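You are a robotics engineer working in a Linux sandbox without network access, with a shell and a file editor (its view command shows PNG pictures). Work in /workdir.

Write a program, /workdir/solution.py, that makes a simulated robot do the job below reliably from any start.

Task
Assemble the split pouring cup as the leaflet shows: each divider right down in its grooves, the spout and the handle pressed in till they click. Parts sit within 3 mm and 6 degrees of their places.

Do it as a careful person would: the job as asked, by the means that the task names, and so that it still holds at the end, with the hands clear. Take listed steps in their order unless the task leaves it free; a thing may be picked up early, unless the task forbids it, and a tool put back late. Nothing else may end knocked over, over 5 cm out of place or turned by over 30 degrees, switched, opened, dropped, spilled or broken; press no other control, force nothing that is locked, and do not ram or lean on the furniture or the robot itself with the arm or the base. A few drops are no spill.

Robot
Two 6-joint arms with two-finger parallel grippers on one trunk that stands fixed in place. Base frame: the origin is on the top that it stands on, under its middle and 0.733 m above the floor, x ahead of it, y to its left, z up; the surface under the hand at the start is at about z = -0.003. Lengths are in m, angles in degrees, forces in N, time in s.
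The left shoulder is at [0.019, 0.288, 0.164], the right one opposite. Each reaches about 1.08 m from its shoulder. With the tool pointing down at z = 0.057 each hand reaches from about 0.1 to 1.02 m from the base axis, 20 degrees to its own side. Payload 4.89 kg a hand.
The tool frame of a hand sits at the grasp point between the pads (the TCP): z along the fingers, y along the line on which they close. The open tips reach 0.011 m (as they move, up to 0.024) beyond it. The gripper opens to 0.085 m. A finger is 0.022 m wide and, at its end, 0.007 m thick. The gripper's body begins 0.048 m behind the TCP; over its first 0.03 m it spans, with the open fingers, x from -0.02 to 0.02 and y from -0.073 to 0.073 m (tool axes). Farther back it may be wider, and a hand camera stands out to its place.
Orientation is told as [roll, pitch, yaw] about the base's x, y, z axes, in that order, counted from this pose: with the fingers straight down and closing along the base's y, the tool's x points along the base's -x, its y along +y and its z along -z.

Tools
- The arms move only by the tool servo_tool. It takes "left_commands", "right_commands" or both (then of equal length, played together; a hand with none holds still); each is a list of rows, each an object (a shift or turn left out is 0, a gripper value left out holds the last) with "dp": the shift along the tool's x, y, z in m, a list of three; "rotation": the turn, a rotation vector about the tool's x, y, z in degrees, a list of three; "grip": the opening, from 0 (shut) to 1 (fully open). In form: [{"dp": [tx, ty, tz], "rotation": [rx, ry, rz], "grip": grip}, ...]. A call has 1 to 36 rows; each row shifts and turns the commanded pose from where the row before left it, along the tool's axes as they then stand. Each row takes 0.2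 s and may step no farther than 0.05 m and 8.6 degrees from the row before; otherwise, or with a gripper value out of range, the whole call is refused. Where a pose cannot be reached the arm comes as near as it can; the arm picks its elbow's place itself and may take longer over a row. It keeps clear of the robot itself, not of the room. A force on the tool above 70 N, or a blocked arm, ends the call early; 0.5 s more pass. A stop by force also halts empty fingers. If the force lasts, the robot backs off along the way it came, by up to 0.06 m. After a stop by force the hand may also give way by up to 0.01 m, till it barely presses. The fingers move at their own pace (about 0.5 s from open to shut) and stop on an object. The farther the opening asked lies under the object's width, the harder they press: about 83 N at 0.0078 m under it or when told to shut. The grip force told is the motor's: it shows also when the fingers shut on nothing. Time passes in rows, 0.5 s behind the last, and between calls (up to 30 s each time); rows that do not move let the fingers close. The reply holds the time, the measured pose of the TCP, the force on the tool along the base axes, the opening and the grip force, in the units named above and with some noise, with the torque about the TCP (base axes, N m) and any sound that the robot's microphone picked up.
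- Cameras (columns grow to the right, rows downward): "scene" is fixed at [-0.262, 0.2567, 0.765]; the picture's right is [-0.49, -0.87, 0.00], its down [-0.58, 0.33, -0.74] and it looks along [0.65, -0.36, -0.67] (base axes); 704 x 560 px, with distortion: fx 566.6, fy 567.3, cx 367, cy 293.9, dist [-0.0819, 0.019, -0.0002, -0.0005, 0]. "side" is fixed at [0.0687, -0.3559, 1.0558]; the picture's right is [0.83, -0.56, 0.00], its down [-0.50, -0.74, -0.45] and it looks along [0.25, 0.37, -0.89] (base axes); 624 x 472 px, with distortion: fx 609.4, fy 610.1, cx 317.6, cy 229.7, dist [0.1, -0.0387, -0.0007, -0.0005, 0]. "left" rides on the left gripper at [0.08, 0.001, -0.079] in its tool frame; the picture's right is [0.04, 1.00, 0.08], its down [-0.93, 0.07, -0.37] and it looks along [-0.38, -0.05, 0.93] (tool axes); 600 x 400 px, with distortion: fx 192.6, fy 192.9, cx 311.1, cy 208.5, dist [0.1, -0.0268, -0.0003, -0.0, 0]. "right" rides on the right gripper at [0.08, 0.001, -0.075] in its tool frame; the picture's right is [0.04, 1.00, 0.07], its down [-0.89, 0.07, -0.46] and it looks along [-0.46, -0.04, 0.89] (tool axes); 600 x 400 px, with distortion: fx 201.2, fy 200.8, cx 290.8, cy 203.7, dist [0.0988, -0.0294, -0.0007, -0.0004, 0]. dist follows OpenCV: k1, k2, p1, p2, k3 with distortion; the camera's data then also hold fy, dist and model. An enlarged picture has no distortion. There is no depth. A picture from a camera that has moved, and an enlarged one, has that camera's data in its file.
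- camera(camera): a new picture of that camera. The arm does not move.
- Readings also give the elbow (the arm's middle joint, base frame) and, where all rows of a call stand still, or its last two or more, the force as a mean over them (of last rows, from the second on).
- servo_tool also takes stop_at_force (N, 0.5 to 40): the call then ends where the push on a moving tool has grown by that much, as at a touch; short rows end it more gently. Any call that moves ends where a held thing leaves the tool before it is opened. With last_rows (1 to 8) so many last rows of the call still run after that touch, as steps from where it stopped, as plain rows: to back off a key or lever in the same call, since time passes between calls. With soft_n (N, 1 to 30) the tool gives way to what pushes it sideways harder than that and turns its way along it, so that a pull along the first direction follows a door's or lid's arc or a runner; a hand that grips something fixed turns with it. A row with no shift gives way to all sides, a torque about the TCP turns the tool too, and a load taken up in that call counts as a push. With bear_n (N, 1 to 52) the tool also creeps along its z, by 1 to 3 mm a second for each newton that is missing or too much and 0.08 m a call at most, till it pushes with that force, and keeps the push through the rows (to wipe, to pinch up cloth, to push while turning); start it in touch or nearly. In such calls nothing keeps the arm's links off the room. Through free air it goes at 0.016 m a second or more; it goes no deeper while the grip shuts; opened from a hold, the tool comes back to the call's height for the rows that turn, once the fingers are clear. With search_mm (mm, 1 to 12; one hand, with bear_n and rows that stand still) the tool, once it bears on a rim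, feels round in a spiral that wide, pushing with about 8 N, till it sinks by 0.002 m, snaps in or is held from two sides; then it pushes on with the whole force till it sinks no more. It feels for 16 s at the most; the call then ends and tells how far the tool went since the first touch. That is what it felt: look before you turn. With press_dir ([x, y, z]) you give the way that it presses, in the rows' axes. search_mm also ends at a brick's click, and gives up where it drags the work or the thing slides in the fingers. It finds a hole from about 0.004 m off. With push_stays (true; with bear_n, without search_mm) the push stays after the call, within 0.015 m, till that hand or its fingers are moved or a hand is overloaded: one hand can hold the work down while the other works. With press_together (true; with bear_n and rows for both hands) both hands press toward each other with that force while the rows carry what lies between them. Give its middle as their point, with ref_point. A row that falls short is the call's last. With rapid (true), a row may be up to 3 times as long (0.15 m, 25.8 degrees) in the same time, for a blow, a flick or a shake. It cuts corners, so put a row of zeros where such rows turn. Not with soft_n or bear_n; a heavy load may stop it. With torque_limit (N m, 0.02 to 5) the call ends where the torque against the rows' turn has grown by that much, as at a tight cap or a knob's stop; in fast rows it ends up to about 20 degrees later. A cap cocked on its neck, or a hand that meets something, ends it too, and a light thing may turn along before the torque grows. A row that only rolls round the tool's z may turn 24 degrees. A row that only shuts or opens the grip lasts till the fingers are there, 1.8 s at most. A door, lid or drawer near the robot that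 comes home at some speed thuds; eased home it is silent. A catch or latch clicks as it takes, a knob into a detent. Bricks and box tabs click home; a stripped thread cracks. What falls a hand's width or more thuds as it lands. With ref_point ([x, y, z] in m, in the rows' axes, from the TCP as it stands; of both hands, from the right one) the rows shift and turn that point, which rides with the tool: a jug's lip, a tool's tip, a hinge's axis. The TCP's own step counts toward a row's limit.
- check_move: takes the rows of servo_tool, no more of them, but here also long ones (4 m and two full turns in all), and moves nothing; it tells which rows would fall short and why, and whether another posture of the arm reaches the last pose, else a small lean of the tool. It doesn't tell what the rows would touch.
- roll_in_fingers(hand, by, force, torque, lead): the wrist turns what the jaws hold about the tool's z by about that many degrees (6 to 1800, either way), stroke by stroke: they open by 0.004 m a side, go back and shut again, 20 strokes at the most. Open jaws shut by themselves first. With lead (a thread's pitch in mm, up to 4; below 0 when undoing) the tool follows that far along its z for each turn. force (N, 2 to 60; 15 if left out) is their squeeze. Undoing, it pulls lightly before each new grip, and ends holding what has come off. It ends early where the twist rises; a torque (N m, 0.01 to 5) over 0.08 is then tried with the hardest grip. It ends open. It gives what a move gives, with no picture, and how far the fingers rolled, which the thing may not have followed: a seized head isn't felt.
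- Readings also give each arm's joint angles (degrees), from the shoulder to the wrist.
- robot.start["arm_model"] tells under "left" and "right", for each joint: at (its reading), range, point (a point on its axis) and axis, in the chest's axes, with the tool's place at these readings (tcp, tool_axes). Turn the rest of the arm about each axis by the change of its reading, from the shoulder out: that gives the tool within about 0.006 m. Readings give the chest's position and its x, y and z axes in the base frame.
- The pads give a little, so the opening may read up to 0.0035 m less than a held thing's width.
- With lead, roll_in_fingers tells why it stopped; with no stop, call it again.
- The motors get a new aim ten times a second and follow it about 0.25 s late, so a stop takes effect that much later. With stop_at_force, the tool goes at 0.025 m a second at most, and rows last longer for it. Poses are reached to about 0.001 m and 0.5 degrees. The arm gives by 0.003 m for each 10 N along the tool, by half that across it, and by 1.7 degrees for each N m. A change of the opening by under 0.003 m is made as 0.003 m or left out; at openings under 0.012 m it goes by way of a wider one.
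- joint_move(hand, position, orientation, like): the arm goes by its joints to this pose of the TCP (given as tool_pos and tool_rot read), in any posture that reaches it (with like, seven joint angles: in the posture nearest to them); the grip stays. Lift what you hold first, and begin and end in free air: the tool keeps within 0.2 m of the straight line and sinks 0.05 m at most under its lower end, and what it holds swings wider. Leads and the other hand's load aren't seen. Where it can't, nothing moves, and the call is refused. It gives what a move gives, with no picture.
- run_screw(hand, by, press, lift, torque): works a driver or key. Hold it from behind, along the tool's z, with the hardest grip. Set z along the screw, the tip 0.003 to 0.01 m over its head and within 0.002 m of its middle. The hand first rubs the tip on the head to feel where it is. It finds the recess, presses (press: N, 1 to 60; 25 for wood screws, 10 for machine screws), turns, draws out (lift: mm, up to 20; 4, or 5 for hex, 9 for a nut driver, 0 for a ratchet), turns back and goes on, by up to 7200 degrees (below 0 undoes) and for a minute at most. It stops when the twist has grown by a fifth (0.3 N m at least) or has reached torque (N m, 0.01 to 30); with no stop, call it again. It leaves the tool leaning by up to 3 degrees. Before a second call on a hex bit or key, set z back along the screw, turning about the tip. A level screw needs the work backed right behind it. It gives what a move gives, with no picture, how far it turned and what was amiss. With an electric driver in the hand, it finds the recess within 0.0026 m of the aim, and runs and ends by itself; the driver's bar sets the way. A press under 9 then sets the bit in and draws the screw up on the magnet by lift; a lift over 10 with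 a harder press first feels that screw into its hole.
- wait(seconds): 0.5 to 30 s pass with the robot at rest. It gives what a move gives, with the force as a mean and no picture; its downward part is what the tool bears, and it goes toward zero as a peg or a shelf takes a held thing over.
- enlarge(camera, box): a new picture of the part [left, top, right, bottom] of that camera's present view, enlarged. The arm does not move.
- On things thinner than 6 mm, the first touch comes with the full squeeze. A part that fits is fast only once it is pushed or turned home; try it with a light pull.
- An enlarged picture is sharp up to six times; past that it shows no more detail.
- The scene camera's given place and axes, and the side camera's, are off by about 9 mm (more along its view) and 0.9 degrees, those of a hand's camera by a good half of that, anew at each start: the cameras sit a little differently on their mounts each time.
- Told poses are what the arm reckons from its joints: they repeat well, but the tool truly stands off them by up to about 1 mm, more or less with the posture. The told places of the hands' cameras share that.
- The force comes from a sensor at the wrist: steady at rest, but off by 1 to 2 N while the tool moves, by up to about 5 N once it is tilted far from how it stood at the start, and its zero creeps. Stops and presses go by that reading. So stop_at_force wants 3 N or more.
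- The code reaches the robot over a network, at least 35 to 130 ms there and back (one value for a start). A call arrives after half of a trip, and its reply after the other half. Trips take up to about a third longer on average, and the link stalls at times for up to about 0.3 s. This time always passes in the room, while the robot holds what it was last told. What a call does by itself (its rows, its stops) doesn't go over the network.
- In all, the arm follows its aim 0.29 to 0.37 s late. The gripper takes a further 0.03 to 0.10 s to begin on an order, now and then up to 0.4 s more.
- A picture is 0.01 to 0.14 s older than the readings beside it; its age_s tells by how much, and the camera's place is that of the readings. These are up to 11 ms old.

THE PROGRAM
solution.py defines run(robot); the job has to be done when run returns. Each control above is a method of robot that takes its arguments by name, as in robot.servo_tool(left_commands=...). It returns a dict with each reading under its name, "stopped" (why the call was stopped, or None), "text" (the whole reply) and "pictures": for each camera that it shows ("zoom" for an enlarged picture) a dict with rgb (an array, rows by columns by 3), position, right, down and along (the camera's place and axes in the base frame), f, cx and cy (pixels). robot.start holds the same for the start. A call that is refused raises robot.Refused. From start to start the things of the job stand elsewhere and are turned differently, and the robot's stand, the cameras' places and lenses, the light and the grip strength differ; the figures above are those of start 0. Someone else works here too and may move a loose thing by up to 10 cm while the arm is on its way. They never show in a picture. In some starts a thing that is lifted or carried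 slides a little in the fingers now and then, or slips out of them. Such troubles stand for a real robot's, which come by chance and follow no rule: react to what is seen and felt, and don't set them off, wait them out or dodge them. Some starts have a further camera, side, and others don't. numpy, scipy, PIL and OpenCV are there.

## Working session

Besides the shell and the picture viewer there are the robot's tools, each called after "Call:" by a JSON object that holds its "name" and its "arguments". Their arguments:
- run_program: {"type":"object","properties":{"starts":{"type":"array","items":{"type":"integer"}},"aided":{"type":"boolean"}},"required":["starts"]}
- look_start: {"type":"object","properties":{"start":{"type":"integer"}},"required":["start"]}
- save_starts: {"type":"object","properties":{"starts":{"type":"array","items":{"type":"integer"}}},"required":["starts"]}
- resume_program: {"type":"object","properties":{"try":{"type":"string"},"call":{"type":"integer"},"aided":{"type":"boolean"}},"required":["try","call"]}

Start 0 reads:
time_s: 0.0
left_tool_pos: [0.5456, 0.131, 0.3572]
left_tool_rot: [0.0, 0.0, 0.1]
left_force: [0.0, 0.0, 0.0]
left_wrist_torque: [0.0, 0.0, 0.0]
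left_gripper_width: 0.0853
left_grasp_force: 0.0
left_joint angles: [17.1, 7.8, 0.0, 80.1, 87.9, 90.0, 17.1]
left_elbow: [0.113, 0.3961, 0.5851]
right_tool_pos: [0.5479, -0.4477, 0.3421]
right_tool_rot: [0.0, 0.0, 0.1]
right_force: [0.0, 0.0, 0.0]
right_wrist_torque: [0.0, 0.0, 0.0]
right_gripper_width: 0.0853
right_grasp_force: 0.0
right_joint angles: [-19.2, -3.0, 0.0, 93.6, 90.6, 90.0, -19.3]
right_elbow: [0.0409, -0.4061, 0.5879]
chest position: [-0.0001, -0.0001, 0.164]
chest axes: [[1.0, 0.0004, 0.0], [-0.0004, 1.0, 0.0], [0.0, 0.0, 1.0]]
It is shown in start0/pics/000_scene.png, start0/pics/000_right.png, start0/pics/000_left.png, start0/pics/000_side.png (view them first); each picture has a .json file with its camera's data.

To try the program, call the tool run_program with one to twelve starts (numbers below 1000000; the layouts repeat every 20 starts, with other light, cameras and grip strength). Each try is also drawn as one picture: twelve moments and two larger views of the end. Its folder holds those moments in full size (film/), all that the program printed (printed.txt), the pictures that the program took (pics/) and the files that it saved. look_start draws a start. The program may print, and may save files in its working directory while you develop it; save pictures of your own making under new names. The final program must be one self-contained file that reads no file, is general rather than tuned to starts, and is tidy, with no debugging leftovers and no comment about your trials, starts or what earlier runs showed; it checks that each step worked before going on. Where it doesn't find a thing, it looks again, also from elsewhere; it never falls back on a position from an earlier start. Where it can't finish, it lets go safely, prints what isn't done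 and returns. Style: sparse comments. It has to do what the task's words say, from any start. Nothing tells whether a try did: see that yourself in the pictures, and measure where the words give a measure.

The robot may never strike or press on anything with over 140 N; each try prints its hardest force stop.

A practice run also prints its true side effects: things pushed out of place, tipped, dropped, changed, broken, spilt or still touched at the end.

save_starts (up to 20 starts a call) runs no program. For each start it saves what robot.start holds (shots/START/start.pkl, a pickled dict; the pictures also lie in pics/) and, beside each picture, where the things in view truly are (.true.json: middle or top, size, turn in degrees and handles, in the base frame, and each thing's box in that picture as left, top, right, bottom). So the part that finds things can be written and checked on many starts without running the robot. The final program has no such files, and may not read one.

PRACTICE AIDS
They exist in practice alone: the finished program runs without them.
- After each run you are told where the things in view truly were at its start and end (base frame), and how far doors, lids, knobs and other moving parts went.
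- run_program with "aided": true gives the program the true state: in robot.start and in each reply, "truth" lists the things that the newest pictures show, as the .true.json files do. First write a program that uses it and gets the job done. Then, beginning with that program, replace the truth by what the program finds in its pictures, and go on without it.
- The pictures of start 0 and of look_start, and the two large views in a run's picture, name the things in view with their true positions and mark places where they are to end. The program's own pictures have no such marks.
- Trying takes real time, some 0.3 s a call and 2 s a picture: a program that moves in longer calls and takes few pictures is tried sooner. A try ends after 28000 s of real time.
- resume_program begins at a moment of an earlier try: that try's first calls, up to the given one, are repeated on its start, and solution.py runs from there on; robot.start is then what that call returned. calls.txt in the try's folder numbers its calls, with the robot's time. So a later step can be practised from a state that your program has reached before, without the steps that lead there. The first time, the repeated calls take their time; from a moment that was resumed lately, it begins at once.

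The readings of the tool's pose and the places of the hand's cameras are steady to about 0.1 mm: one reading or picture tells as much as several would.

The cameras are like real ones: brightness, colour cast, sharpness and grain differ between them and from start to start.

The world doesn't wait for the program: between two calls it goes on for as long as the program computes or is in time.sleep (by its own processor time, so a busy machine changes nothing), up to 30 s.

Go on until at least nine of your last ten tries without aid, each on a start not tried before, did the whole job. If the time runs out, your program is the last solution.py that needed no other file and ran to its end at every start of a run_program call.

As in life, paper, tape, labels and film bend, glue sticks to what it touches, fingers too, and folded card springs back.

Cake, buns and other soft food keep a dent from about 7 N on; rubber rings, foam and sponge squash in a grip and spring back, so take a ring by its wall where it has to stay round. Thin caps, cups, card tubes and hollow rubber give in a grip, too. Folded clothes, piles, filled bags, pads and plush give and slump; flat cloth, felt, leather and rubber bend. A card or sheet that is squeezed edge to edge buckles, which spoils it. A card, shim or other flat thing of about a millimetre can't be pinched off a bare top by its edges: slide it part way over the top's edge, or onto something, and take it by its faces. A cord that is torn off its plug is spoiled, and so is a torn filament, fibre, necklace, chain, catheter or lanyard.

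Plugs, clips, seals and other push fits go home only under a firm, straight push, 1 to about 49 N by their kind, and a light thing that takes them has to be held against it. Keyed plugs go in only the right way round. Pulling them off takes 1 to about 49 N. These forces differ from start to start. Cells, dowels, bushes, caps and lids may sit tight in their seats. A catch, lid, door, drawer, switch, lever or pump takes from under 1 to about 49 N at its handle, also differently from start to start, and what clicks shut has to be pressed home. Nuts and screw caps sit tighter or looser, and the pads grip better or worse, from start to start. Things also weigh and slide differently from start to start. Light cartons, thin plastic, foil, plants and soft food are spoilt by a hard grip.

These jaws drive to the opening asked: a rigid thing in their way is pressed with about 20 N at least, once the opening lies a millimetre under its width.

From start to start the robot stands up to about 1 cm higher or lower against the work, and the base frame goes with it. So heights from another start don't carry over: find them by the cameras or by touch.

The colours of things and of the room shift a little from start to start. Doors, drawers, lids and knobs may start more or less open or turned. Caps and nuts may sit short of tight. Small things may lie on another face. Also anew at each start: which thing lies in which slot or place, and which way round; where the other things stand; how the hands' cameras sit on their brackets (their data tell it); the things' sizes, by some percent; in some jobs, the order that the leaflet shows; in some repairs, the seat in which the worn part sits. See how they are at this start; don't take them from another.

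```bash
cd /workdir && ls -laR . | head -50 && for f in start0/pics/*.json; do echo $f; cat $f; echo; done; nproc; free -g; python3 -c "import cv2, scipy, numpy; print(cv2.__version__, scipy.__version__, numpy.__version__)"; pip list 2>/dev/null
```

```text
.:
total 16
drwxr-xr-x  4 agent agent 4096 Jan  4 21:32 .
drwxr-xr-x 22 root  root  4096 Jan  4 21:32 ..
drwxr-xr-x  2 agent agent 4096 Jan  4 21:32 pics
drwxr-xr-x  3 agent agent 4096 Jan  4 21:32 start0

./pics:
total 8
drwxr-xr-x 2 agent agent 4096 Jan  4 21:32 .
drwxr-xr-x 4 agent agent 4096 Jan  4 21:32 ..

./start0:
total 12
drwxr-xr-x 3 agent agent 4096 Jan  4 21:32 .
drwxr-xr-x 4 agent agent 4096 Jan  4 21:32 ..
drwxr-xr-x 2 agent agent 4096 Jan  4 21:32 pics

./start0/pics:
total 1548
drwxr-xr-x 2 agent agent   4096 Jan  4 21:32 .
drwxr-xr-x 3 agent agent   4096 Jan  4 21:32 ..
-rw-r--r-- 1 agent agent    271 Jan  1  1970 000_left.json
-rw-r--r-- 1 agent agent 319226 Jan  1  1970 000_left.png
-rw-r--r-- 1 agent agent    279 Jan  1  1970 000_right.json
-rw-r--r-- 1 agent agent 308343 Jan  1  1970 000_right.png
-rw-r--r-- 1 agent agent    277 Jan  1  1970 000_scene.json
-rw-r--r-- 1 agent agent 515686 Jan  1  1970 000_scene.png
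-rw-r--r-- 1 agent agent    275 Jan  1  1970 000_side.json
-rw-r--r-- 1 agent agent 410042 Jan  1  1970 000_side.png
start0/pics/000_left.json
{"position": [0.466, 0.1307, 0.4363], "right": [-0.0423, 0.9963, -0.075], "down": [0.9262, 0.0672, 0.371], "along": [0.3747, -0.0539, -0.9256], "f": 192.6, "cx": 311.1, "cy": 208.5, "fy": 192.9, "dist": [0.1, -0.0268, -0.0003, -0.0, 0], "model": "radial", "age_s": 0.025}
start0/pics/000_right.json
{"position": [0.4686, -0.4457, 0.417], "right": [-0.0409, 0.9967, -0.0701], "down": [0.8857, 0.0686, 0.459], "along": [0.4623, -0.0433, -0.8857], "f": 201.2, "cx": 290.8, "cy": 203.7, "fy": 200.8, "dist": [0.0988, -0.0294, -0.0007, -0.0004, 0], "model": "radial", "age_s": 0.017}
start0/pics/000_scene.json
{"position": [-0.262, 0.2567, 0.765], "right": [-0.4861, -0.8739, 0.0], "down": [-0.5845, 0.3251, -0.7434], "along": [0.6497, -0.3614, -0.6688], "f": 566.6, "cx": 367.0, "cy": 293.9, "fy": 567.3, "dist": [-0.0819, 0.019, -0.0002, -0.0005, 0], "model": "radial", "age_s": 0.036}
start0/pics/000_side.json
{"position": [0.0687, -0.3559, 1.0558], "right": [0.8268, -0.5625, 0.0], "down": [-0.5021, -0.738, -0.4508], "along": [0.2535, 0.3727, -0.8926], "f": 609.4, "cx": 317.6, "cy": 229.7, "fy": 610.1, "dist": [0.1, -0.0387, -0.0007, -0.0005, 0], "model": "radial", "age_s": 0.034}
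2
               total        used        free      shared  buff/cache   available
Mem:               3           0           3           0           0           3
Swap:              0           0           0
4.12.0 1.16.1 2.3.5
```

View /workdir/start0/pics/000_scene.png

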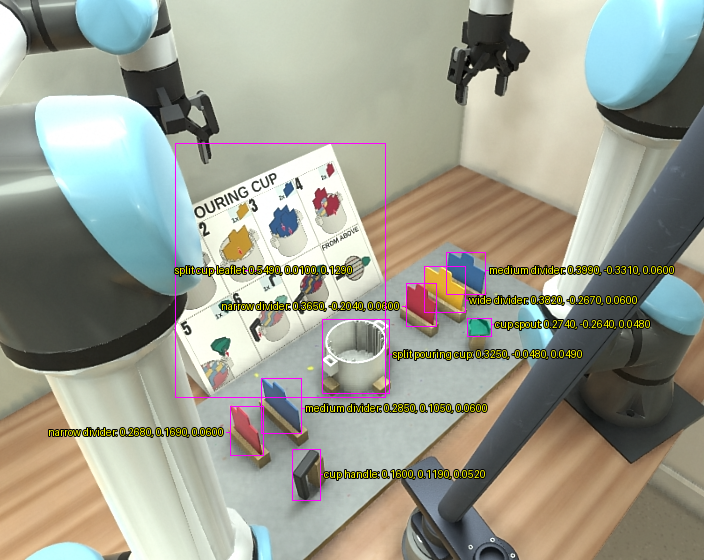

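View /workdir/start0/pics/000_right.png

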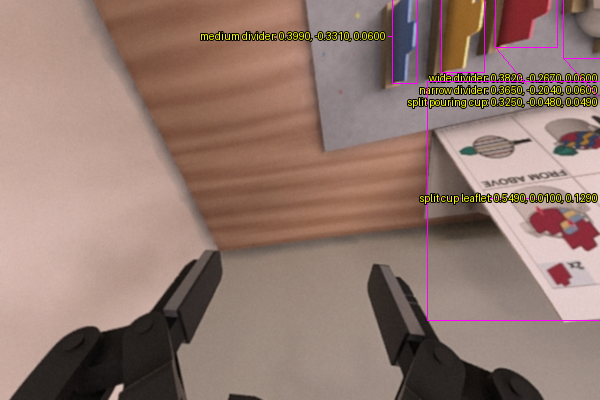

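View /workdir/start0/pics/000_left.png

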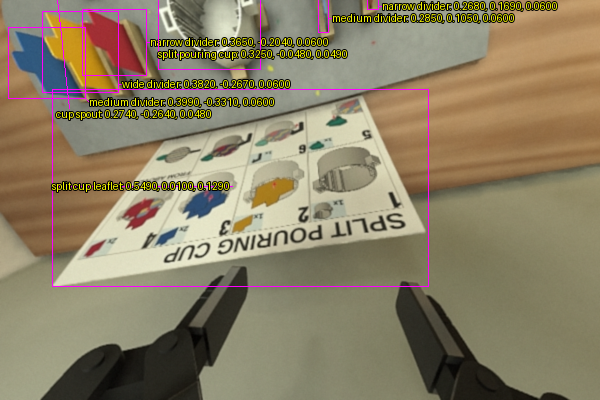

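View /workdir/start0/pics/000_side.png

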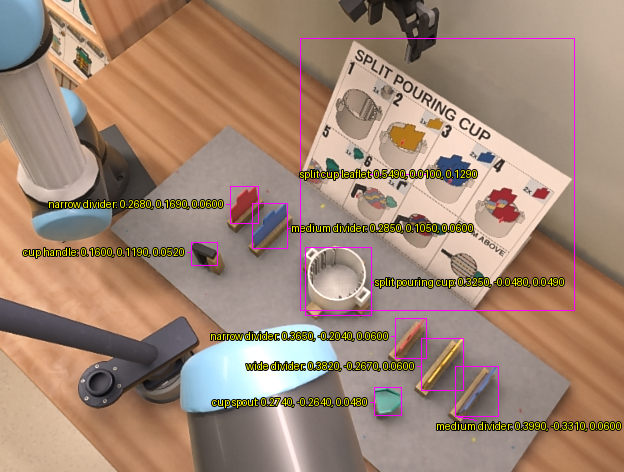

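Call:
{"name": "save_starts", "arguments": {"starts": [0,1,2,3,4,5,6,7,8,9,10,11,12,13,14,15,16,17,18,19]}}

```text
shots/0: start.pkl, pics/000_scene.true.json, pics/000_right.true.json, pics/000_left.true.json, pics/000_side.true.json
shots/1: start.pkl, pics/000_scene.true.json, pics/000_right.true.json, pics/000_left.true.json, pics/000_side.true.json
shots/2: start.pkl, pics/000_scene.true.json, pics/000_right.true.json, pics/000_left.true.json, pics/000_side.true.json
shots/3: start.pkl, pics/000_scene.true.json, pics/000_right.true.json, pics/000_left.true.json, pics/000_side.true.json
shots/4: start.pkl, pics/000_scene.true.json, pics/000_right.true.json, pics/000_left.true.json, pics/000_side.true.json
shots/5: start.pkl, pics/000_scene.true.json, pics/000_right.true.json, pics/000_left.true.json, pics/000_side.true.json
shots/6: start.pkl, pics/000_scene.true.json, pics/000_right.true.json, pics/000_left.true.json, pics/000_side.true.json
shots/7: start.pkl, pics/000_scene.true.json, pics/000_right.true.json, pics/000_left.true.json, pics/000_side.true.json
shots/8: start.pkl, pics/000_scene.true.json, pics/000_right.true.json, pics/000_left.true.json, pics/000_side.true.json
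shots/9: start.pkl, pics/000_scene.true.json, pics/000_right.true.json, pics/000_left.true.json, pics/000_side.true.json
shots/10: start.pkl, pics/000_scene.true.json, pics/000_right.true.json, pics/000_left.true.json, pics/000_side.true.json
shots/11: start.pkl, pics/000_scene.true.json, pics/000_right.true.json, pics/000_left.true.json, pics/000_side.true.json
shots/12: start.pkl, pics/000_scene.true.json, pics/000_right.true.json, pics/000_left.true.json, pics/000_side.true.json
shots/13: start.pkl, pics/000_scene.true.json, pics/000_right.true.json, pics/000_left.true.json, pics/000_side.true.json
shots/14: start.pkl, pics/000_scene.true.json, pics/000_right.true.json, pics/000_left.true.json, pics/000_side.true.json
shots/15: start.pkl, pics/000_scene.true.json, pics/000_right.true.json, pics/000_left.true.json, pics/000_side.true.json
shots/16: start.pkl, pics/000_scene.true.json, pics/000_right.true.json, pics/000_left.true.json, pics/000_side.true.json
shots/17: start.pkl, pics/000_scene.true.json, pics/000_right.true.json, pics/000_left.true.json, pics/000_side.true.json
shots/18: start.pkl, pics/000_scene.true.json, pics/000_right.true.json, pics/000_left.true.json, pics/000_side.true.json
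shots/19: start.pkl, pics/000_scene.true.json, pics/000_right.true.json, pics/000_left.true.json, pics/000_side.true.json
```

```bash
cd /workdir && ls -R shots/0 && cat shots/0/pics/000_side.true.json && python3 -c "
import pickle
d=pickle.load(open('shots/0/start.pkl','rb'))
for k,v in d.items():
    if k=='pictures':
        for c,p in v.items(): print(c,{a:(b if a!='rgb' else b.shape) for a,b in p.items()})
    else: print(k,':',v)
"
```

```text
shots/0:
pics
start.pkl

shots/0/pics:
000_left.json
000_left.png
000_left.true.json
000_right.json
000_right.png
000_right.true.json
000_scene.json
000_scene.png
000_scene.true.json
000_side.json
000_side.png
000_side.true.json
{"time_s": 0.0, "things": [{"name": "wide divider", "centre": [0.382, -0.267, 0.06], "size": [0.002, 0.093, 0.089], "yaw": -75.0, "tilt": 1, "foot_top_z": [0.015, 0.105], "box": [421, 338, 463, 390]}, {"name": "medium divider", "centre": [0.285, 0.105, 0.06], "size": [0.002, 0.087, 0.089], "yaw": -75.0, "tilt": 1, "foot_top_z": [0.015, 0.105], "box": [252, 203, 287, 248]}, {"name": "medium divider", "centre": [0.399, -0.331, 0.06], "size": [0.002, 0.087, 0.089], "yaw": -75.0, "tilt": 1, "foot_top_z": [0.015, 0.105], "box": [455, 366, 498, 416]}, {"name": "narrow divider", "centre": [0.365, -0.204, 0.06], "size": [0.002, 0.067, 0.089], "yaw": -75.0, "tilt": 2, "foot_top_z": [0.015, 0.105], "box": [395, 318, 426, 358]}, {"name": "narrow divider", "centre": [0.268, 0.169, 0.06], "size": [0.002, 0.067, 0.089], "yaw": -75.0, "tilt": 2, "foot_top_z": [0.015, 0.105], "box": [230, 186, 258, 223]}, {"name": "cup spout", "centre": [0.274, -0.264, 0.048], "size": [0.038, 0.039, 0.036], "yaw": -115.0, "tilt": 1, "foot_top_z": [0.03, 0.066], "box": [374, 387, 401, 415]}, {"name": "cup handle", "centre": [0.16, 0.119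, 0.052], "size": [0.015, 0.045, 0.067], "yaw": -150.0, "tilt": 3, "foot_top_z": [0.017, 0.086], "box": [191, 242, 217, 265]}, {"name": "split cup leaflet", "centre": [0.549, 0.01, 0.129], "size": [0.42, 0.193, 0.265], "yaw": -75.0, "tilt": 0, "foot_top_z": [-0.003, 0.262], "box": [300, 38, 574, 310]}, {"name": "split pouring cup", "centre": [0.325, -0.048, 0.049], "size": [0.1, 0.13, 0.075], "yaw": -165.0, "tilt": 0, "foot_top_z": [0.012, 0.087], "box": [305, 247, 371, 315]}]}stopped : None
text : time_s: 0.0
left_tool_pos: [0.5456, 0.131, 0.3572]
left_tool_rot: [0.0, 0.0, 0.1]
left_force: [0.0, 0.0, 0.0]
left_wrist_torque: [0.0, 0.0, 0.0]
left_gripper_width: 0.0853
left_grasp_force: 0.0
left_joint angles: [17.1, 7.8, 0.0, 80.1, 87.9, 90.0, 17.1]
left_elbow: [0.113, 0.3961, 0.5851]
right_tool_pos: [0.5479, -0.4477, 0.3421]
right_tool_rot: [0.0, 0.0, 0.1]
right_force: [0.0, 0.0, 0.0]
right_wrist_torque: [0.0, 0.0, 0.0]
right_gripper_width: 0.0853
right_grasp_force: 0.0
right_joint angles: [-19.2, -3.0, 0.0, 93.6, 90.6, 90.0, -19.3]
right_elbow: [0.0409, -0.4061, 0.5879]
chest position: [-0.0001, -0.0001, 0.164]
chest axes: [[1.0, 0.0004, 0.0], [-0.0004, 1.0, 0.0], [0.0, 0.0, 1.0]]
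time_s : 0.0
left_tool_pos : [0.5456, 0.131, 0.3572]
left_tool_rot : [0.0, 0.0, 0.1]
left_force : [0.0, 0.0, 0.0]
left_wrist_torque : [0.0, 0.0, 0.0]
left_gripper_width : 0.0853
left_grasp_force : 0.0
left_joint angles : [17.1, 7.8, 0.0, 80.1, 87.9, 90.0, 17.1]
left_elbow : [0.113, 0.3961, 0.5851]
right_tool_pos : [0.5479, -0.4477, 0.3421]
right_tool_rot : [0.0, 0.0, 0.1]
right_force : [0.0, 0.0, 0.0]
right_wrist_torque : [0.0, 0.0, 0.0]
right_gripper_width : 0.0853
right_grasp_force : 0.0
right_joint angles : [-19.2, -3.0, 0.0, 93.6, 90.6, 90.0, -19.3]
right_elbow : [0.0409, -0.4061, 0.5879]
chest position : [-0.0001, -0.0001, 0.164]
chest axes : [[1.0, 0.0004, 0.0], [-0.0004, 1.0, 0.0], [0.0, 0.0, 1.0]]
scene {'position': array([-0.262 ,  0.2567,  0.765 ]), 'right': array([-0.4861, -0.8739,  0.    ]), 'down': array([-0.5845,  0.3251, -0.7434]), 'along': array([ 0.6497, -0.3614, -0.6688]), 'f': 566.6, 'cx': 367.0, 'cy': 293.9, 'fy': 567.3, 'dist': array([-0.0819,  0.019 , -0.0002, -0.0005,  0.    ]), 'model': 'radial', 'age_s': 0.036, 'rgb': (560, 704, 3)}
right {'position': array([ 0.4686, -0.4457,  0.417 ]), 'right': array([-0.0409,  0.9967, -0.0701]), 'down': array([0.8857, 0.0686, 0.459 ]), 'along': array([ 0.4623, -0.0433, -0.8857]), 'f': 201.2, 'cx': 290.8, 'cy': 203.7, 'fy': 200.8, 'dist': array([ 0.0988, -0.0294, -0.0007, -0.0004,  0.    ]), 'model': 'radial', 'age_s': 0.017, 'rgb': (400, 600, 3)}
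left {'position': array([0.466 , 0.1307, 0.4363]), 'right': array([-0.0423,  0.9963, -0.075 ]), 'down': array([0.9262, 0.0672, 0.371 ]), 'along': array([ 0.3747, -0.0539, -0.9256]), 'f': 192.6, 'cx': 311.1, 'cy': 208.5, 'fy': 192.9, 'dist': array([ 0.1   , -0.0268, -0.0003, -0.    ,  0.    ]), 'model': 'radial', 'age_s': 0.025, 'rgb': (400, 600, 3)}
side {'position': array([ 0.0687, -0.3559,  1.0558]), 'right': array([ 0.8268, -0.5625,  0.    ]), 'down': array([-0.5021, -0.738 , -0.4508]), 'along': array([ 0.2535,  0.3727, -0.8926]), 'f': 609.4, 'cx': 317.6, 'cy': 229.7, 'fy': 610.1, 'dist': array([ 0.1   , -0.0387, -0.0007, -0.0005,  0.    ]), 'model': 'radial', 'age_s': 0.034, 'rgb': (472, 624, 3)}
arm_model : {'left': {'at': [17.06, 7.78, 0.0, 80.12, 87.91, 90.01, 17.1], 'range': [[-170.0, 170.0], [-95.0, 112.0], [0.0, 0.0], [2.0, 164.0], [-66.0, 273.0], [-170.0, 170.0], [-175.0, 175.0]], 'point': [[0.06, 0.42, 0.0], [0.0195, 0.2881, 0.0], [0.0195, 0.2881, 0.0], [0.1129, 0.3964, 0.4211], [0.4874, 0.2815, 0.4355], [0.4502, 0.1601, 0.4355], [0.5458, 0.1307, 0.3355]], 'axis': [[0.0, 0.0, -1.0], [0.2934, 0.956, 0.0], [0.0, 0.0, 0.0], [0.2934, 0.956, 0.0], [-0.2934, -0.956, 0.0], [0.956, -0.2934, 0.0001], [-0.0001, -0.0001, 1.0]], 'slides': [False, False, False, False, False, False, False], 'tcp': [0.5458, 0.1308, 0.1935], 'tool_axes': [[-1.0, -0.0006, -0.0001], [-0.0006, 1.0, 0.0001], [0.0001, 0.0001, -1.0]]}, 'right': {'at': [-19.22, -3.02, 0.0, 93.65, 90.65, 89.97, -19.27], 'range': [[-170.0, 170.0], [-95.0, 112.0], [0.0, 0.0], [2.0, 164.0], [-66.0, 273.0], [-170.0, 170.0], [-175.0, 175.0]], 'point': [[0.06, -0.42, 0.0], [0.1054, -0.2897, 0.0], [0.1054, -0.2897, 0.0], [0.0412, -0.406, 0.4244], [0.4113, -0.535, 0.4201], [0.4531, -0.4151, 0.4201], [0.5476, -0.448, 0.3202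]], 'axis': [[0.0, 0.0, 1.0], [0.3291, 0.9443, 0.0], [0.0, 0.0, 0.0], [0.3291, 0.9443, 0.0], [-0.3291, -0.9443, 0.0], [-0.9443, 0.3291, -0.0003], [0.0005, 0.0003, -1.0]], 'slides': [False, False, False, False, False, False, False], 'tcp': [0.5477, -0.448, 0.1781], 'tool_axes': [[-1.0, -0.001, -0.0005], [-0.001, 1.0, 0.0003], [0.0005, 0.0003, -1.0]]}}
```

```bash
cd /workdir && cat > tl.py <<'E'
import json,glob,pickle
def truth(s):
    T={}
    out=[]
    for f in sorted(glob.glob(f'shots/{s}/pics/*.true.json')):
        for t in json.load(open(f))['things']:
            k=(t['name'],tuple(t.get('centre',t.get('top',[]))))
            if k not in T: T[k]=t
    return list(T.values())
if __name__=='__main__':
  for s in range(20):
    d=pickle.load(open(f'shots/{s}/start.pkl','rb'))
    print('---',s,list(d['pictures']),d['left_tool_pos'],d['right_tool_pos'],d['pictures']['scene']['position'])
    for t in sorted(truth(s),key=lambda t:t['name']):
        print('  ',t['name'],t.get('centre'),t['size'],t['yaw'],t['tilt'],t['foot_top_z'])
E
python3 tl.py
```

```text
--- 0 ['scene', 'right', 'left', 'side'] [0.5456, 0.131, 0.3572] [0.5479, -0.4477, 0.3421] [-0.262   0.2567  0.765 ]
   cup handle [0.16, 0.119, 0.052] [0.015, 0.045, 0.067] -150.0 3 [0.017, 0.086]
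   cup spout [0.274, -0.264, 0.048] [0.038, 0.039, 0.036] -115.0 1 [0.03, 0.066]
   medium divider [0.285, 0.105, 0.06] [0.002, 0.087, 0.089] -75.0 1 [0.015, 0.105]
   medium divider [0.399, -0.331, 0.06] [0.002, 0.087, 0.089] -75.0 1 [0.015, 0.105]
   narrow divider [0.365, -0.204, 0.06] [0.002, 0.067, 0.089] -75.0 2 [0.015, 0.105]
   narrow divider [0.268, 0.169, 0.06] [0.002, 0.067, 0.089] -75.0 2 [0.015, 0.105]
   split cup leaflet [0.549, 0.01, 0.129] [0.42, 0.193, 0.265] -75.0 0 [-0.003, 0.262]
   split pouring cup [0.325, -0.048, 0.049] [0.1, 0.13, 0.075] -165.0 0 [0.012, 0.087]
   wide divider [0.382, -0.267, 0.06] [0.002, 0.093, 0.089] -75.0 1 [0.015, 0.105]
--- 1 ['scene', 'right', 'left', 'side'] [0.5973, 0.1553, 0.3122] [0.5422, -0.2464, 0.2897] [0.0696 1.3169 0.9802]
   cup handle [0.233, 0.181, 0.051] [0.016, 0.047, 0.07] -159.0 3 [0.015, 0.087]
   cup spout [0.293, -0.234, 0.047] [0.039, 0.041, 0.037] -124.0 1 [0.028, 0.066]
   medium divider [0.36, 0.148, 0.059] [0.002, 0.091, 0.094] -84.0 1 [0.012, 0.106]
   medium divider [0.412, -0.322, 0.059] [0.002, 0.091, 0.094] -84.0 1 [0.012, 0.106]
   narrow divider [0.397, -0.185, 0.059] [0.002, 0.07, 0.094] -84.0 1 [0.012, 0.106]
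   narrow divider [0.352, 0.216, 0.059] [0.002, 0.07, 0.094] -84.0 1 [0.012, 0.106]
   split cup leaflet [0.623, -0.004, 0.125] [0.42, 0.193, 0.265] -84.0 0 [-0.007, 0.258]
   split cup work board [0.349, -0.021, 0.033] [0.847, 0.335, 0.081] -84.0 0 [-0.007, 0.073]
   split pouring cup [0.378, -0.017, 0.048] [0.104, 0.137, 0.079] -174.0 0 [0.008, 0.087]
   wide divider [0.405, -0.253, 0.059] [0.002, 0.097, 0.094] -84.0 1 [0.012, 0.106]
--- 2 ['scene', 'right', 'left', 'side'] [0.5719, 0.2636, 0.3056] [0.4605, -0.1161, 0.3813] [0.4056 1.1246 1.3496]
   cup handle [0.241, 0.267, 0.051] [0.016, 0.048, 0.071] -169.0 3 [0.014, 0.087]
   cup spout [0.226, -0.155, 0.047] [0.04, 0.041, 0.038] -134.0 1 [0.027, 0.066]
   medium divider [0.361, 0.211, 0.059] [0.002, 0.091, 0.094] -94.0 1 [0.012, 0.107]
   medium divider [0.328, -0.264, 0.059] [0.002, 0.091, 0.094] -94.0 1 [0.012, 0.107]
   narrow divider [0.338, -0.126, 0.059] [0.002, 0.071, 0.094] -94.0 1 [0.012, 0.107]
   narrow divider [0.366, 0.281, 0.059] [0.002, 0.071, 0.094] -94.0 1 [0.012, 0.107]
   split cup leaflet [0.592, 0.013, 0.125] [0.42, 0.193, 0.265] -94.0 0 [-0.008, 0.258]
   split cup work board [0.32, 0.046, 0.033] [0.854, 0.338, 0.081] -94.0 0 [-0.008, 0.074]
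   split pouring cup [0.35, 0.044, 0.048] [0.105, 0.138, 0.079] 176.0 0 [0.008, 0.088]
   wide divider [0.333, -0.195, 0.059] [0.002, 0.098, 0.094] -94.0 1 [0.012, 0.107]
--- 3 ['scene', 'right', 'left', 'side'] [0.5416, 0.1468, 0.3114] [0.5002, -0.2534, 0.2844] [0.3226 0.6829 1.0897]
   cup handle [0.282, 0.173, 0.053] [0.015, 0.044, 0.066] -169.0 3 [0.019, 0.086]
   cup spout [0.261, -0.212, 0.049] [0.037, 0.038, 0.035] 46.0 0 [0.031, 0.067]
   medium divider [0.394, 0.12, 0.06] [0.002, 0.085, 0.088] -94.0 1 [0.017, 0.104]
   medium divider [0.362, -0.323, 0.06] [0.002, 0.085, 0.088] -94.0 1 [0.017, 0.104]
   narrow divider [0.371, -0.193, 0.06] [0.002, 0.066, 0.088] -94.0 1 [0.017, 0.104]
   narrow divider [0.399, 0.185, 0.06] [0.002, 0.066, 0.088] -94.0 1 [0.017, 0.104]
   split cup leaflet [0.614, -0.052, 0.131] [0.42, 0.193, 0.265] -94.0 0 [-0.002, 0.263]
   split cup work board [0.355, -0.033, 0.036] [0.796, 0.315, 0.076] -94.0 0 [-0.002, 0.074]
   split pouring cup [0.383, -0.035, 0.05] [0.098, 0.129, 0.074] 176.0 0 [0.013, 0.087]
   wide divider [0.367, -0.258, 0.06] [0.002, 0.092, 0.088] -94.0 1 [0.017, 0.104]
--- 4 ['scene', 'right', 'left', 'side'] [0.5525, 0.099, 0.2925] [0.6371, -0.4219, 0.3078] [0.2066 0.9689 1.4134]
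   cup handle [0.3, 0.132, 0.051] [0.015, 0.045, 0.066] -173.0 3 [0.017, 0.085]
   cup spout [0.255, -0.262, 0.047] [0.037, 0.039, 0.035] -138.0 1 [0.029, 0.065]
   medium divider [0.408, 0.071, 0.059] [0.002, 0.086, 0.088] -98.0 1 [0.015, 0.103]
   medium divider [0.342, -0.371, 0.059] [0.002, 0.086, 0.088] -98.0 2 [0.015, 0.103]
   narrow divider [0.361, -0.242, 0.059] [0.002, 0.066, 0.088] -98.0 2 [0.015, 0.103]
   narrow divider [0.417, 0.135, 0.059] [0.002, 0.066, 0.088] -98.0 1 [0.015, 0.103]
   split cup leaflet [0.618, -0.108, 0.129] [0.42, 0.193, 0.265] -98.0 0 [-0.004, 0.261]
   split cup work board [0.357, -0.081, 0.034] [0.8, 0.316, 0.076] -98.0 0 [-0.004, 0.072]
   split pouring cup [0.385, -0.085, 0.048] [0.099, 0.129, 0.074] 172.0 0 [0.011, 0.085]
   wide divider [0.352, -0.307, 0.059] [0.002, 0.092, 0.088] -98.0 1 [0.015, 0.103]
--- 5 ['scene', 'right', 'left', 'side'] [0.5155, 0.2212, 0.3616] [0.5419, -0.1458, 0.3233] [0.1507 0.6755 0.7212]
   cup handle [0.268, 0.264, 0.047] [0.015, 0.046, 0.068] -179.0 3 [0.012, 0.082]
   cup spout [0.184, -0.134, 0.043] [0.038, 0.04, 0.036] -144.0 1 [0.024, 0.062]
   medium divider [0.373, 0.191, 0.055] [0.002, 0.088, 0.091] -104.0 1 [0.009, 0.1]
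   medium divider [0.262, -0.255, 0.055] [0.002, 0.088, 0.091] -104.0 1 [0.009, 0.1]
   narrow divider [0.294, -0.124, 0.055] [0.002, 0.068, 0.091] -104.0 1 [0.009, 0.1]
   narrow divider [0.389, 0.256, 0.055] [0.002, 0.068, 0.091] -104.0 1 [0.009, 0.1]
   split cup leaflet [0.558, -0.021, 0.123] [0.42, 0.193, 0.265] -104.0 0 [-0.01, 0.256]
   split cup work board [0.306, 0.041, 0.03] [0.823, 0.325, 0.078] -104.0 0 [-0.01, 0.069]
   split pouring cup [0.334, 0.034, 0.044] [0.101, 0.133, 0.077] 166.0 0 [0.006, 0.082]
   wide divider [0.278, -0.19, 0.055] [0.002, 0.095, 0.091] -104.0 1 [0.009, 0.1]
--- 6 ['scene', 'right', 'left', 'side'] [0.616, 0.1551, 0.2846] [0.4659, -0.3133, 0.3761] [0.2323 0.6564 0.6675]
   cup handle [0.191, 0.152, 0.051] [0.016, 0.047, 0.07] -155.0 3 [0.015, 0.087]
   cup spout [0.28, -0.259, 0.047] [0.04, 0.041, 0.038] -120.0 1 [0.028, 0.066]
   medium divider [0.321, 0.128, 0.059] [0.002, 0.091, 0.094] -80.0 1 [0.012, 0.106]
   medium divider [0.405, -0.339, 0.059] [0.002, 0.091, 0.094] -80.0 1 [0.012, 0.106]
   narrow divider [0.381, -0.203, 0.059] [0.002, 0.07, 0.094] -80.0 1 [0.012, 0.106]
   narrow divider [0.308, 0.196, 0.059] [0.002, 0.07, 0.094] -80.0 1 [0.012, 0.106]
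   split cup leaflet [0.593, -0.007, 0.125] [0.42, 0.193, 0.265] -80.0 0 [-0.007, 0.258]
   split pouring cup [0.35, -0.037, 0.048] [0.105, 0.137, 0.079] -170.0 0 [0.009, 0.088]
   wide divider [0.393, -0.271, 0.059] [0.002, 0.098, 0.094] -80.0 1 [0.012, 0.106]
--- 7 ['scene', 'right', 'left', 'side'] [0.541, 0.1485, 0.3158] [0.544, -0.3502, 0.292] [0.3273 0.5205 0.8087]
   cup handle [0.184, 0.162, 0.049] [0.015, 0.044, 0.066] -151.0 3 [0.015, 0.083]
   cup spout [0.291, -0.217, 0.045] [0.037, 0.038, 0.035] -116.0 1 [0.027, 0.063]
   medium divider [0.306, 0.147, 0.057] [0.002, 0.085, 0.088] -76.0 1 [0.013, 0.101]
   medium divider [0.413, -0.285, 0.057] [0.002, 0.085, 0.088] -76.0 1 [0.013, 0.101]
   narrow divider [0.382, -0.159, 0.057] [0.002, 0.066, 0.088] -76.0 1 [0.013, 0.101]
   narrow divider [0.291, 0.21, 0.057] [0.002, 0.066, 0.088] -76.0 1 [0.013, 0.101]
   split cup leaflet [0.57, 0.056, 0.127] [0.42, 0.193, 0.265] -77.0 0 [-0.006, 0.26]
   split cup work board [0.317, -0.012, 0.032] [0.796, 0.315, 0.076] -76.0 0 [-0.006, 0.07]
   split pouring cup [0.344, -0.005, 0.046] [0.098, 0.129, 0.074] -166.0 0 [0.009, 0.083]
   wide divider [0.397, -0.222, 0.057] [0.002, 0.092, 0.088] -76.0 1 [0.013, 0.101]
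--- 8 ['scene', 'right', 'left', 'side'] [0.5377, 0.1617, 0.3801] [0.5617, -0.216, 0.2835] [0.3091 0.6455 0.6773]
   cup handle [0.281, 0.217, 0.049] [0.015, 0.045, 0.067] -167.0 3 [0.014, 0.083]
   cup spout [0.28, -0.17, 0.045] [0.038, 0.039, 0.036] 45.0 0 [0.027, 0.063]
   medium divider [0.398, 0.168, 0.057] [0.002, 0.087, 0.09] -92.0 1 [0.012, 0.102]
   medium divider [0.382, -0.286, 0.057] [0.002, 0.087, 0.09] -92.0 2 [0.012, 0.102]
   narrow divider [0.387, -0.153, 0.057] [0.002, 0.067, 0.09] -92.0 2 [0.012, 0.102]
   narrow divider [0.4, 0.234, 0.057] [0.002, 0.067, 0.09] -92.0 2 [0.012, 0.102]
   split cup leaflet [0.623, 0.001, 0.125] [0.42, 0.193, 0.265] -92.0 0 [-0.007, 0.258]
   split cup work board [0.364, 0.01, 0.032] [0.813, 0.322, 0.078] -92.0 0 [-0.007, 0.07]
   split pouring cup [0.392, 0.009, 0.046] [0.1, 0.131, 0.076] 178.0 0 [0.008, 0.084]
   wide divider [0.385, -0.22, 0.057] [0.002, 0.094, 0.09] -92.0 2 [0.012, 0.102]
--- 9 ['scene', 'right', 'left', 'side'] [0.5667, 0.1935, 0.3557] [0.5855, -0.2532, 0.3114] [0.1692 0.8887 1.475 ]
   cup handle [0.24, 0.187, 0.05] [0.015, 0.046, 0.067] -154.0 3 [0.015, 0.085]
   cup spout [0.328, -0.207, 0.046] [0.038, 0.039, 0.036] -119.0 1 [0.028, 0.065]
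   medium divider [0.365, 0.164, 0.058] [0.002, 0.087, 0.09] -79.0 1 [0.013, 0.103]
   medium divider [0.449, -0.284, 0.058] [0.002, 0.087, 0.09] -79.0 1 [0.013, 0.103]
   narrow divider [0.424, -0.153, 0.058] [0.002, 0.067, 0.09] -79.0 2 [0.013, 0.103]
   narrow divider [0.352, 0.229, 0.058] [0.002, 0.067, 0.09] -79.0 1 [0.013, 0.103]
   split cup leaflet [0.629, 0.028, 0.127] [0.42, 0.193, 0.265] -80.0 0 [-0.006, 0.26]
   split cup work board [0.366, 0.001, 0.033] [0.816, 0.323, 0.078] -79.0 0 [-0.006, 0.072]
   split pouring cup [0.394, 0.007, 0.047] [0.101, 0.132, 0.076] -169.0 0 [0.009, 0.085]
   wide divider [0.436, -0.218, 0.058] [0.002, 0.094, 0.09] -79.0 1 [0.013, 0.103]
--- 10 ['scene', 'right', 'left', 'side'] [0.4707, 0.3806, 0.2829] [0.5578, -0.0563, 0.3594] [0.1213 0.9983 1.4536]
   cup handle [0.253, 0.301, 0.055] [0.015, 0.046, 0.069] -161.0 3 [0.019, 0.09]
   cup spout [0.299, -0.108, 0.051] [0.039, 0.04, 0.037] -126.0 1 [0.032, 0.07]
   medium divider [0.377, 0.266, 0.063] [0.002, 0.089, 0.092] -86.0 2 [0.017, 0.109]
   medium divider [0.412, -0.197, 0.063] [0.002, 0.089, 0.092] -86.0 1 [0.017, 0.109]
   narrow divider [0.402, -0.062, 0.063] [0.002, 0.069, 0.092] -86.0 2 [0.017, 0.109]
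   narrow divider [0.371, 0.333, 0.063] [0.002, 0.069, 0.092] -86.0 2 [0.017, 0.109]
   split cup leaflet [0.621, 0.119, 0.131] [0.42, 0.193, 0.265] -86.0 0 [-0.002, 0.263]
   split cup work board [0.36, 0.099, 0.038] [0.831, 0.329, 0.079] -86.0 0 [-0.002, 0.077]
   split pouring cup [0.389, 0.101, 0.052] [0.102, 0.134, 0.077] -176.0 0 [0.013, 0.091]
   wide divider [0.407, -0.129, 0.063] [0.002, 0.096, 0.092] -86.0 1 [0.017, 0.109]
--- 11 ['scene', 'right', 'left', 'side'] [0.5574, 0.0667, 0.3472] [0.5321, -0.3928, 0.2938] [-0.2139  0.182   0.8615]
   cup handle [0.162, 0.137, 0.051] [0.015, 0.045, 0.067] -152.0 3 [0.016, 0.086]
   cup spout [0.255, -0.245, 0.047] [0.038, 0.039, 0.036] 63.0 0 [0.029, 0.065]
   medium divider [0.287, 0.119, 0.059] [0.002, 0.087, 0.09] -77.0 1 [0.014, 0.104]
   medium divider [0.387, -0.324, 0.059] [0.002, 0.087, 0.09] -77.0 1 [0.014, 0.104]
   narrow divider [0.358, -0.195, 0.059] [0.002, 0.067, 0.09] -77.0 1 [0.014, 0.104]
   narrow divider [0.272, 0.184, 0.059] [0.002, 0.067, 0.09] -77.0 1 [0.014, 0.104]
   split cup leaflet [0.548, 0.014, 0.128] [0.42, 0.193, 0.265] -77.0 0 [-0.005, 0.261]
   split cup work board [0.295, -0.043, 0.034] [0.814, 0.322, 0.078] -77.0 0 [-0.005, 0.073]
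   split pouring cup [0.322, -0.037, 0.048] [0.1, 0.132, 0.076] -167.0 0 [0.011, 0.086]
   wide divider [0.373, -0.259, 0.059] [0.002, 0.094, 0.09] -77.0 1 [0.014, 0.104]
--- 12 ['scene', 'right', 'left', 'side'] [0.5606, 0.2494, 0.295] [0.4961, -0.2617, 0.3144] [ 0.0322 -0.0196  1.031 ]
   cup handle [0.259, 0.216, 0.058] [0.016, 0.047, 0.07] -169.0 3 [0.022, 0.094]
   cup spout [0.242, -0.204, 0.054] [0.04, 0.041, 0.038] -134.0 1 [0.035, 0.073]
   medium divider [0.378, 0.162, 0.067] [0.002, 0.091, 0.094] -94.0 1 [0.02, 0.114]
   medium divider [0.343, -0.312, 0.067] [0.002, 0.091, 0.094] -94.0 1 [0.02, 0.114]
   narrow divider [0.353, -0.173, 0.067] [0.002, 0.07, 0.094] -94.0 1 [0.02, 0.114]
   narrow divider [0.383, 0.229, 0.067] [0.002, 0.07, 0.094] -94.0 1 [0.02, 0.114]
   split cup leaflet [0.608, -0.039, 0.132] [0.42, 0.193, 0.265] -94.0 0 [0.0, 0.265]
   split cup work board [0.336, -0.004, 0.04] [0.851, 0.336, 0.081] -94.0 0 [0.0, 0.081]
   split pouring cup [0.365, -0.007, 0.055] [0.105, 0.138, 0.079] 176.0 0 [0.016, 0.095]
   wide divider [0.348, -0.242, 0.067] [0.002, 0.098, 0.094] -94.0 1 [0.02, 0.114]
--- 13 ['scene', 'right', 'left', 'side'] [0.5398, 0.1531, 0.374] [0.5135, -0.2256, 0.3493] [0.0728 0.7204 1.068 ]
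   cup handle [0.302, 0.215, 0.053] [0.015, 0.045, 0.066] -170.0 3 [0.019, 0.087]
   cup spout [0.278, -0.179, 0.05] [0.037, 0.039, 0.035] -135.0 1 [0.031, 0.068]
   medium divider [0.413, 0.16, 0.061] [0.002, 0.086, 0.088] -95.0 1 [0.017, 0.105]
   medium divider [0.37, -0.284, 0.061] [0.002, 0.086, 0.088] -95.0 2 [0.017, 0.105]
   narrow divider [0.383, -0.155, 0.061] [0.002, 0.066, 0.088] -95.0 1 [0.017, 0.105]
   narrow divider [0.419, 0.225, 0.061] [0.002, 0.066, 0.088] -95.0 1 [0.017, 0.105]
   split cup leaflet [0.629, -0.019, 0.131] [0.42, 0.193, 0.265] -95.0 0 [-0.001, 0.264]
   split cup work board [0.37, 0.006, 0.037] [0.799, 0.316, 0.076] -95.0 0 [-0.001, 0.075]
   split pouring cup [0.398, 0.004, 0.051] [0.098, 0.129, 0.074] 175.0 0 [0.013, 0.088]
   wide divider [0.377, -0.219, 0.061] [0.002, 0.092, 0.088] -95.0 1 [0.017, 0.105]
--- 14 ['scene', 'right', 'left', 'side'] [0.5442, 0.1357, 0.3636] [0.5829, -0.3421, 0.3019] [0.2785 0.6711 1.1416]
   cup handle [0.238, 0.185, 0.048] [0.015, 0.045, 0.066] -160.0 3 [0.014, 0.083]
   cup spout [0.282, -0.2, 0.045] [0.037, 0.039, 0.035] 55.0 0 [0.027, 0.062]
   medium divider [0.358, 0.151, 0.056] [0.002, 0.086, 0.088] -85.0 2 [0.012, 0.101]
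   medium divider [0.401, -0.293, 0.056] [0.002, 0.086, 0.088] -85.0 2 [0.012, 0.101]
   narrow divider [0.388, -0.164, 0.056] [0.002, 0.066, 0.088] -85.0 2 [0.012, 0.101]
   narrow divider [0.352, 0.216, 0.056] [0.002, 0.066, 0.088] -85.0 2 [0.012, 0.101]
   split cup leaflet [0.604, 0.017, 0.126] [0.42, 0.193, 0.265] -85.0 0 [-0.006, 0.259]
   split cup work board [0.345, -0.008, 0.032] [0.8, 0.316, 0.076] -85.0 0 [-0.006, 0.07]
   split pouring cup [0.373, -0.005, 0.046] [0.099, 0.129, 0.074] -175.0 0 [0.008, 0.083]
   wide divider [0.394, -0.229, 0.056] [0.002, 0.092, 0.088] -85.0 2 [0.012, 0.101]
--- 15 ['scene', 'right', 'left', 'side'] [0.4949, 0.4187, 0.2921] [0.5542, -0.0876, 0.3759] [-0.0739  1.0152  1.4772]
   cup handle [0.237, 0.308, 0.048] [0.015, 0.046, 0.069] -179.0 3 [0.012, 0.083]
   cup spout [0.154, -0.095, 0.044] [0.039, 0.04, 0.037] -144.0 1 [0.025, 0.063]
   medium divider [0.343, 0.235, 0.056] [0.002, 0.089, 0.092] -104.0 1 [0.01, 0.102]
   medium divider [0.235, -0.216, 0.056] [0.002, 0.089, 0.092] -104.0 1 [0.01, 0.102]
   narrow divider [0.266, -0.085, 0.056] [0.002, 0.069, 0.092] -104.0 1 [0.01, 0.102]
   narrow divider [0.359, 0.301, 0.056] [0.002, 0.069, 0.092] -104.0 1 [0.01, 0.102]
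   split cup leaflet [0.53, 0.022, 0.123] [0.42, 0.193, 0.265] -104.0 0 [-0.009, 0.256]
   split pouring cup [0.305, 0.076, 0.045] [0.103, 0.135, 0.077] 166.0 0 [0.006, 0.083]
   wide divider [0.25, -0.151, 0.056] [0.002, 0.096, 0.092] -104.0 1 [0.01, 0.102]
--- 16 ['scene', 'right', 'left', 'side'] [0.5367, 0.1629, 0.3681] [0.5157, -0.2207, 0.3004] [0.1579 0.8765 1.4646]
   cup handle [0.245, 0.187, 0.051] [0.015, 0.045, 0.066] -157.0 3 [0.017, 0.085]
   cup spout [0.31, -0.202, 0.047] [0.037, 0.038, 0.035] -122.0 1 [0.029, 0.065]
   medium divider [0.365, 0.158, 0.059] [0.002, 0.085, 0.088] -82.0 1 [0.015, 0.103]
   medium divider [0.424, -0.283, 0.059] [0.002, 0.085, 0.088] -82.0 2 [0.015, 0.103]
   narrow divider [0.407, -0.154, 0.059] [0.002, 0.066, 0.088] -82.0 1 [0.015, 0.103]
   narrow divider [0.357, 0.223, 0.059] [0.002, 0.066, 0.088] -82.0 2 [0.015, 0.103]
   split cup leaflet [0.621, 0.023, 0.129] [0.42, 0.193, 0.265] -82.0 0 [-0.004, 0.262]
   split cup work board [0.358, 0.0, 0.034] [0.797, 0.315, 0.076] -82.0 0 [-0.004, 0.072]
   split pouring cup [0.386, 0.003, 0.048] [0.098, 0.129, 0.074] -172.0 0 [0.011, 0.085]
   wide divider [0.415, -0.218, 0.059] [0.002, 0.092, 0.088] -82.0 2 [0.015, 0.103]
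--- 17 ['scene', 'right', 'left', 'side'] [0.5094, 0.2352, 0.3094] [0.5495, -0.113, 0.3145] [-0.005   0.9789  0.8514]
   cup handle [0.301, 0.285, 0.055] [0.016, 0.047, 0.07] -174.0 3 [0.019, 0.092]
   cup spout [0.253, -0.133, 0.051] [0.04, 0.041, 0.038] -139.0 1 [0.032, 0.07]
   medium divider [0.416, 0.22, 0.064] [0.002, 0.091, 0.094] -99.0 1 [0.017, 0.111]
   medium divider [0.345, -0.249, 0.064] [0.002, 0.091, 0.094] -99.0 1 [0.017, 0.111]
   narrow divider [0.366, -0.113, 0.064] [0.002, 0.07, 0.094] -99.0 1 [0.017, 0.111]
   narrow divider [0.426, 0.288, 0.064] [0.002, 0.07, 0.094] -99.0 1 [0.017, 0.111]
   split cup leaflet [0.63, 0.004, 0.129] [0.42, 0.193, 0.265] -99.0 0 [-0.003, 0.262]
   split cup work board [0.362, 0.059, 0.037] [0.851, 0.336, 0.081] -99.0 0 [-0.003, 0.078]
   split pouring cup [0.391, 0.055, 0.052] [0.105, 0.137, 0.079] 171.0 0 [0.013, 0.092]
   wide divider [0.355, -0.181, 0.064] [0.002, 0.098, 0.094] -99.0 1 [0.017, 0.111]
--- 18 ['scene', 'right', 'left', 'side'] [0.5538, 0.338, 0.3616] [0.544, -0.1388, 0.3104] [0.1311 0.7994 0.6273]
   cup handle [0.265, 0.268, 0.05] [0.015, 0.046, 0.068] -179.0 3 [0.014, 0.085]
   cup spout [0.175, -0.12, 0.046] [0.038, 0.04, 0.036] 36.0 0 [0.028, 0.064]
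   medium divider [0.37, 0.195, 0.058] [0.002, 0.088, 0.091] -104.0 1 [0.012, 0.103]
   medium divider [0.259, -0.251, 0.058] [0.002, 0.088, 0.091] -104.0 1 [0.012, 0.103]
   narrow divider [0.291, -0.121, 0.058] [0.002, 0.068, 0.091] -104.0 1 [0.012, 0.103]
   narrow divider [0.386, 0.26, 0.058] [0.002, 0.068, 0.091] -104.0 1 [0.012, 0.103]
   split cup leaflet [0.555, -0.018, 0.126] [0.42, 0.193, 0.265] -104.0 0 [-0.007, 0.258]
   split cup work board [0.303, 0.045, 0.032] [0.823, 0.326, 0.079] -104.0 0 [-0.007, 0.072]
   split pouring cup [0.331, 0.038, 0.047] [0.101, 0.133, 0.077] 166.0 0 [0.008, 0.085]
   wide divider [0.275, -0.186, 0.058] [0.002, 0.095, 0.091] -104.0 1 [0.012, 0.103]
--- 19 ['scene', 'right', 'left', 'side'] [0.4867, 0.2787, 0.3516] [0.5379, -0.1591, 0.3382] [0.5528 0.5963 0.7816]
   cup handle [0.27, 0.286, 0.054] [0.016, 0.047, 0.069] -179.0 3 [0.018, 0.09]
   cup spout [0.184, -0.119, 0.05] [0.039, 0.04, 0.037] -144.0 1 [0.031, 0.069]
   medium divider [0.376, 0.212, 0.063] [0.002, 0.09, 0.093] -104.0 2 [0.016, 0.109]
   medium divider [0.264, -0.242, 0.063] [0.002, 0.09, 0.093] -104.0 2 [0.016, 0.109]
   narrow divider [0.297, -0.11, 0.063] [0.002, 0.069, 0.093] -104.0 1 [0.016, 0.109]
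   narrow divider [0.393, 0.278, 0.063] [0.002, 0.069, 0.093] -104.0 1 [0.016, 0.109]
   split cup leaflet [0.571, -0.02, 0.129] [0.42, 0.193, 0.265] -104.0 0 [-0.003, 0.262]
   split cup work board [0.308, 0.059, 0.037] [0.838, 0.331, 0.08] -104.0 0 [-0.003, 0.077]
   split pouring cup [0.337, 0.052, 0.051] [0.103, 0.135, 0.078] 166.0 0 [0.012, 0.09]
   wide divider [0.281, -0.176, 0.063] [0.002, 0.096, 0.093] -104.0 2 [0.016, 0.109]
```

```bash
cd /workdir && mkdir -p v && python3 -c "
import pickle,numpy as np,cv2
for cam in ['scene','side']:
  for part in range(2):
    ims=[]
    for s in range(part*10,part*10+9):
        d=pickle.load(open(f'shots/{s}/start.pkl','rb'))
        im=d['pictures'][cam]['rgb'][:,:,::-1].copy()
        im=cv2.resize(im,(640,500))
        cv2.putText(im,str(s),(10,30),0,1,(0,0,255),2)
        ims.append(im)
    cv2.imwrite(f'v/{cam}{part}.png',np.vstack([np.hstack(ims[i*3:i*3+3]) for i in range(3)]))
"
```

```text
(no output)
```

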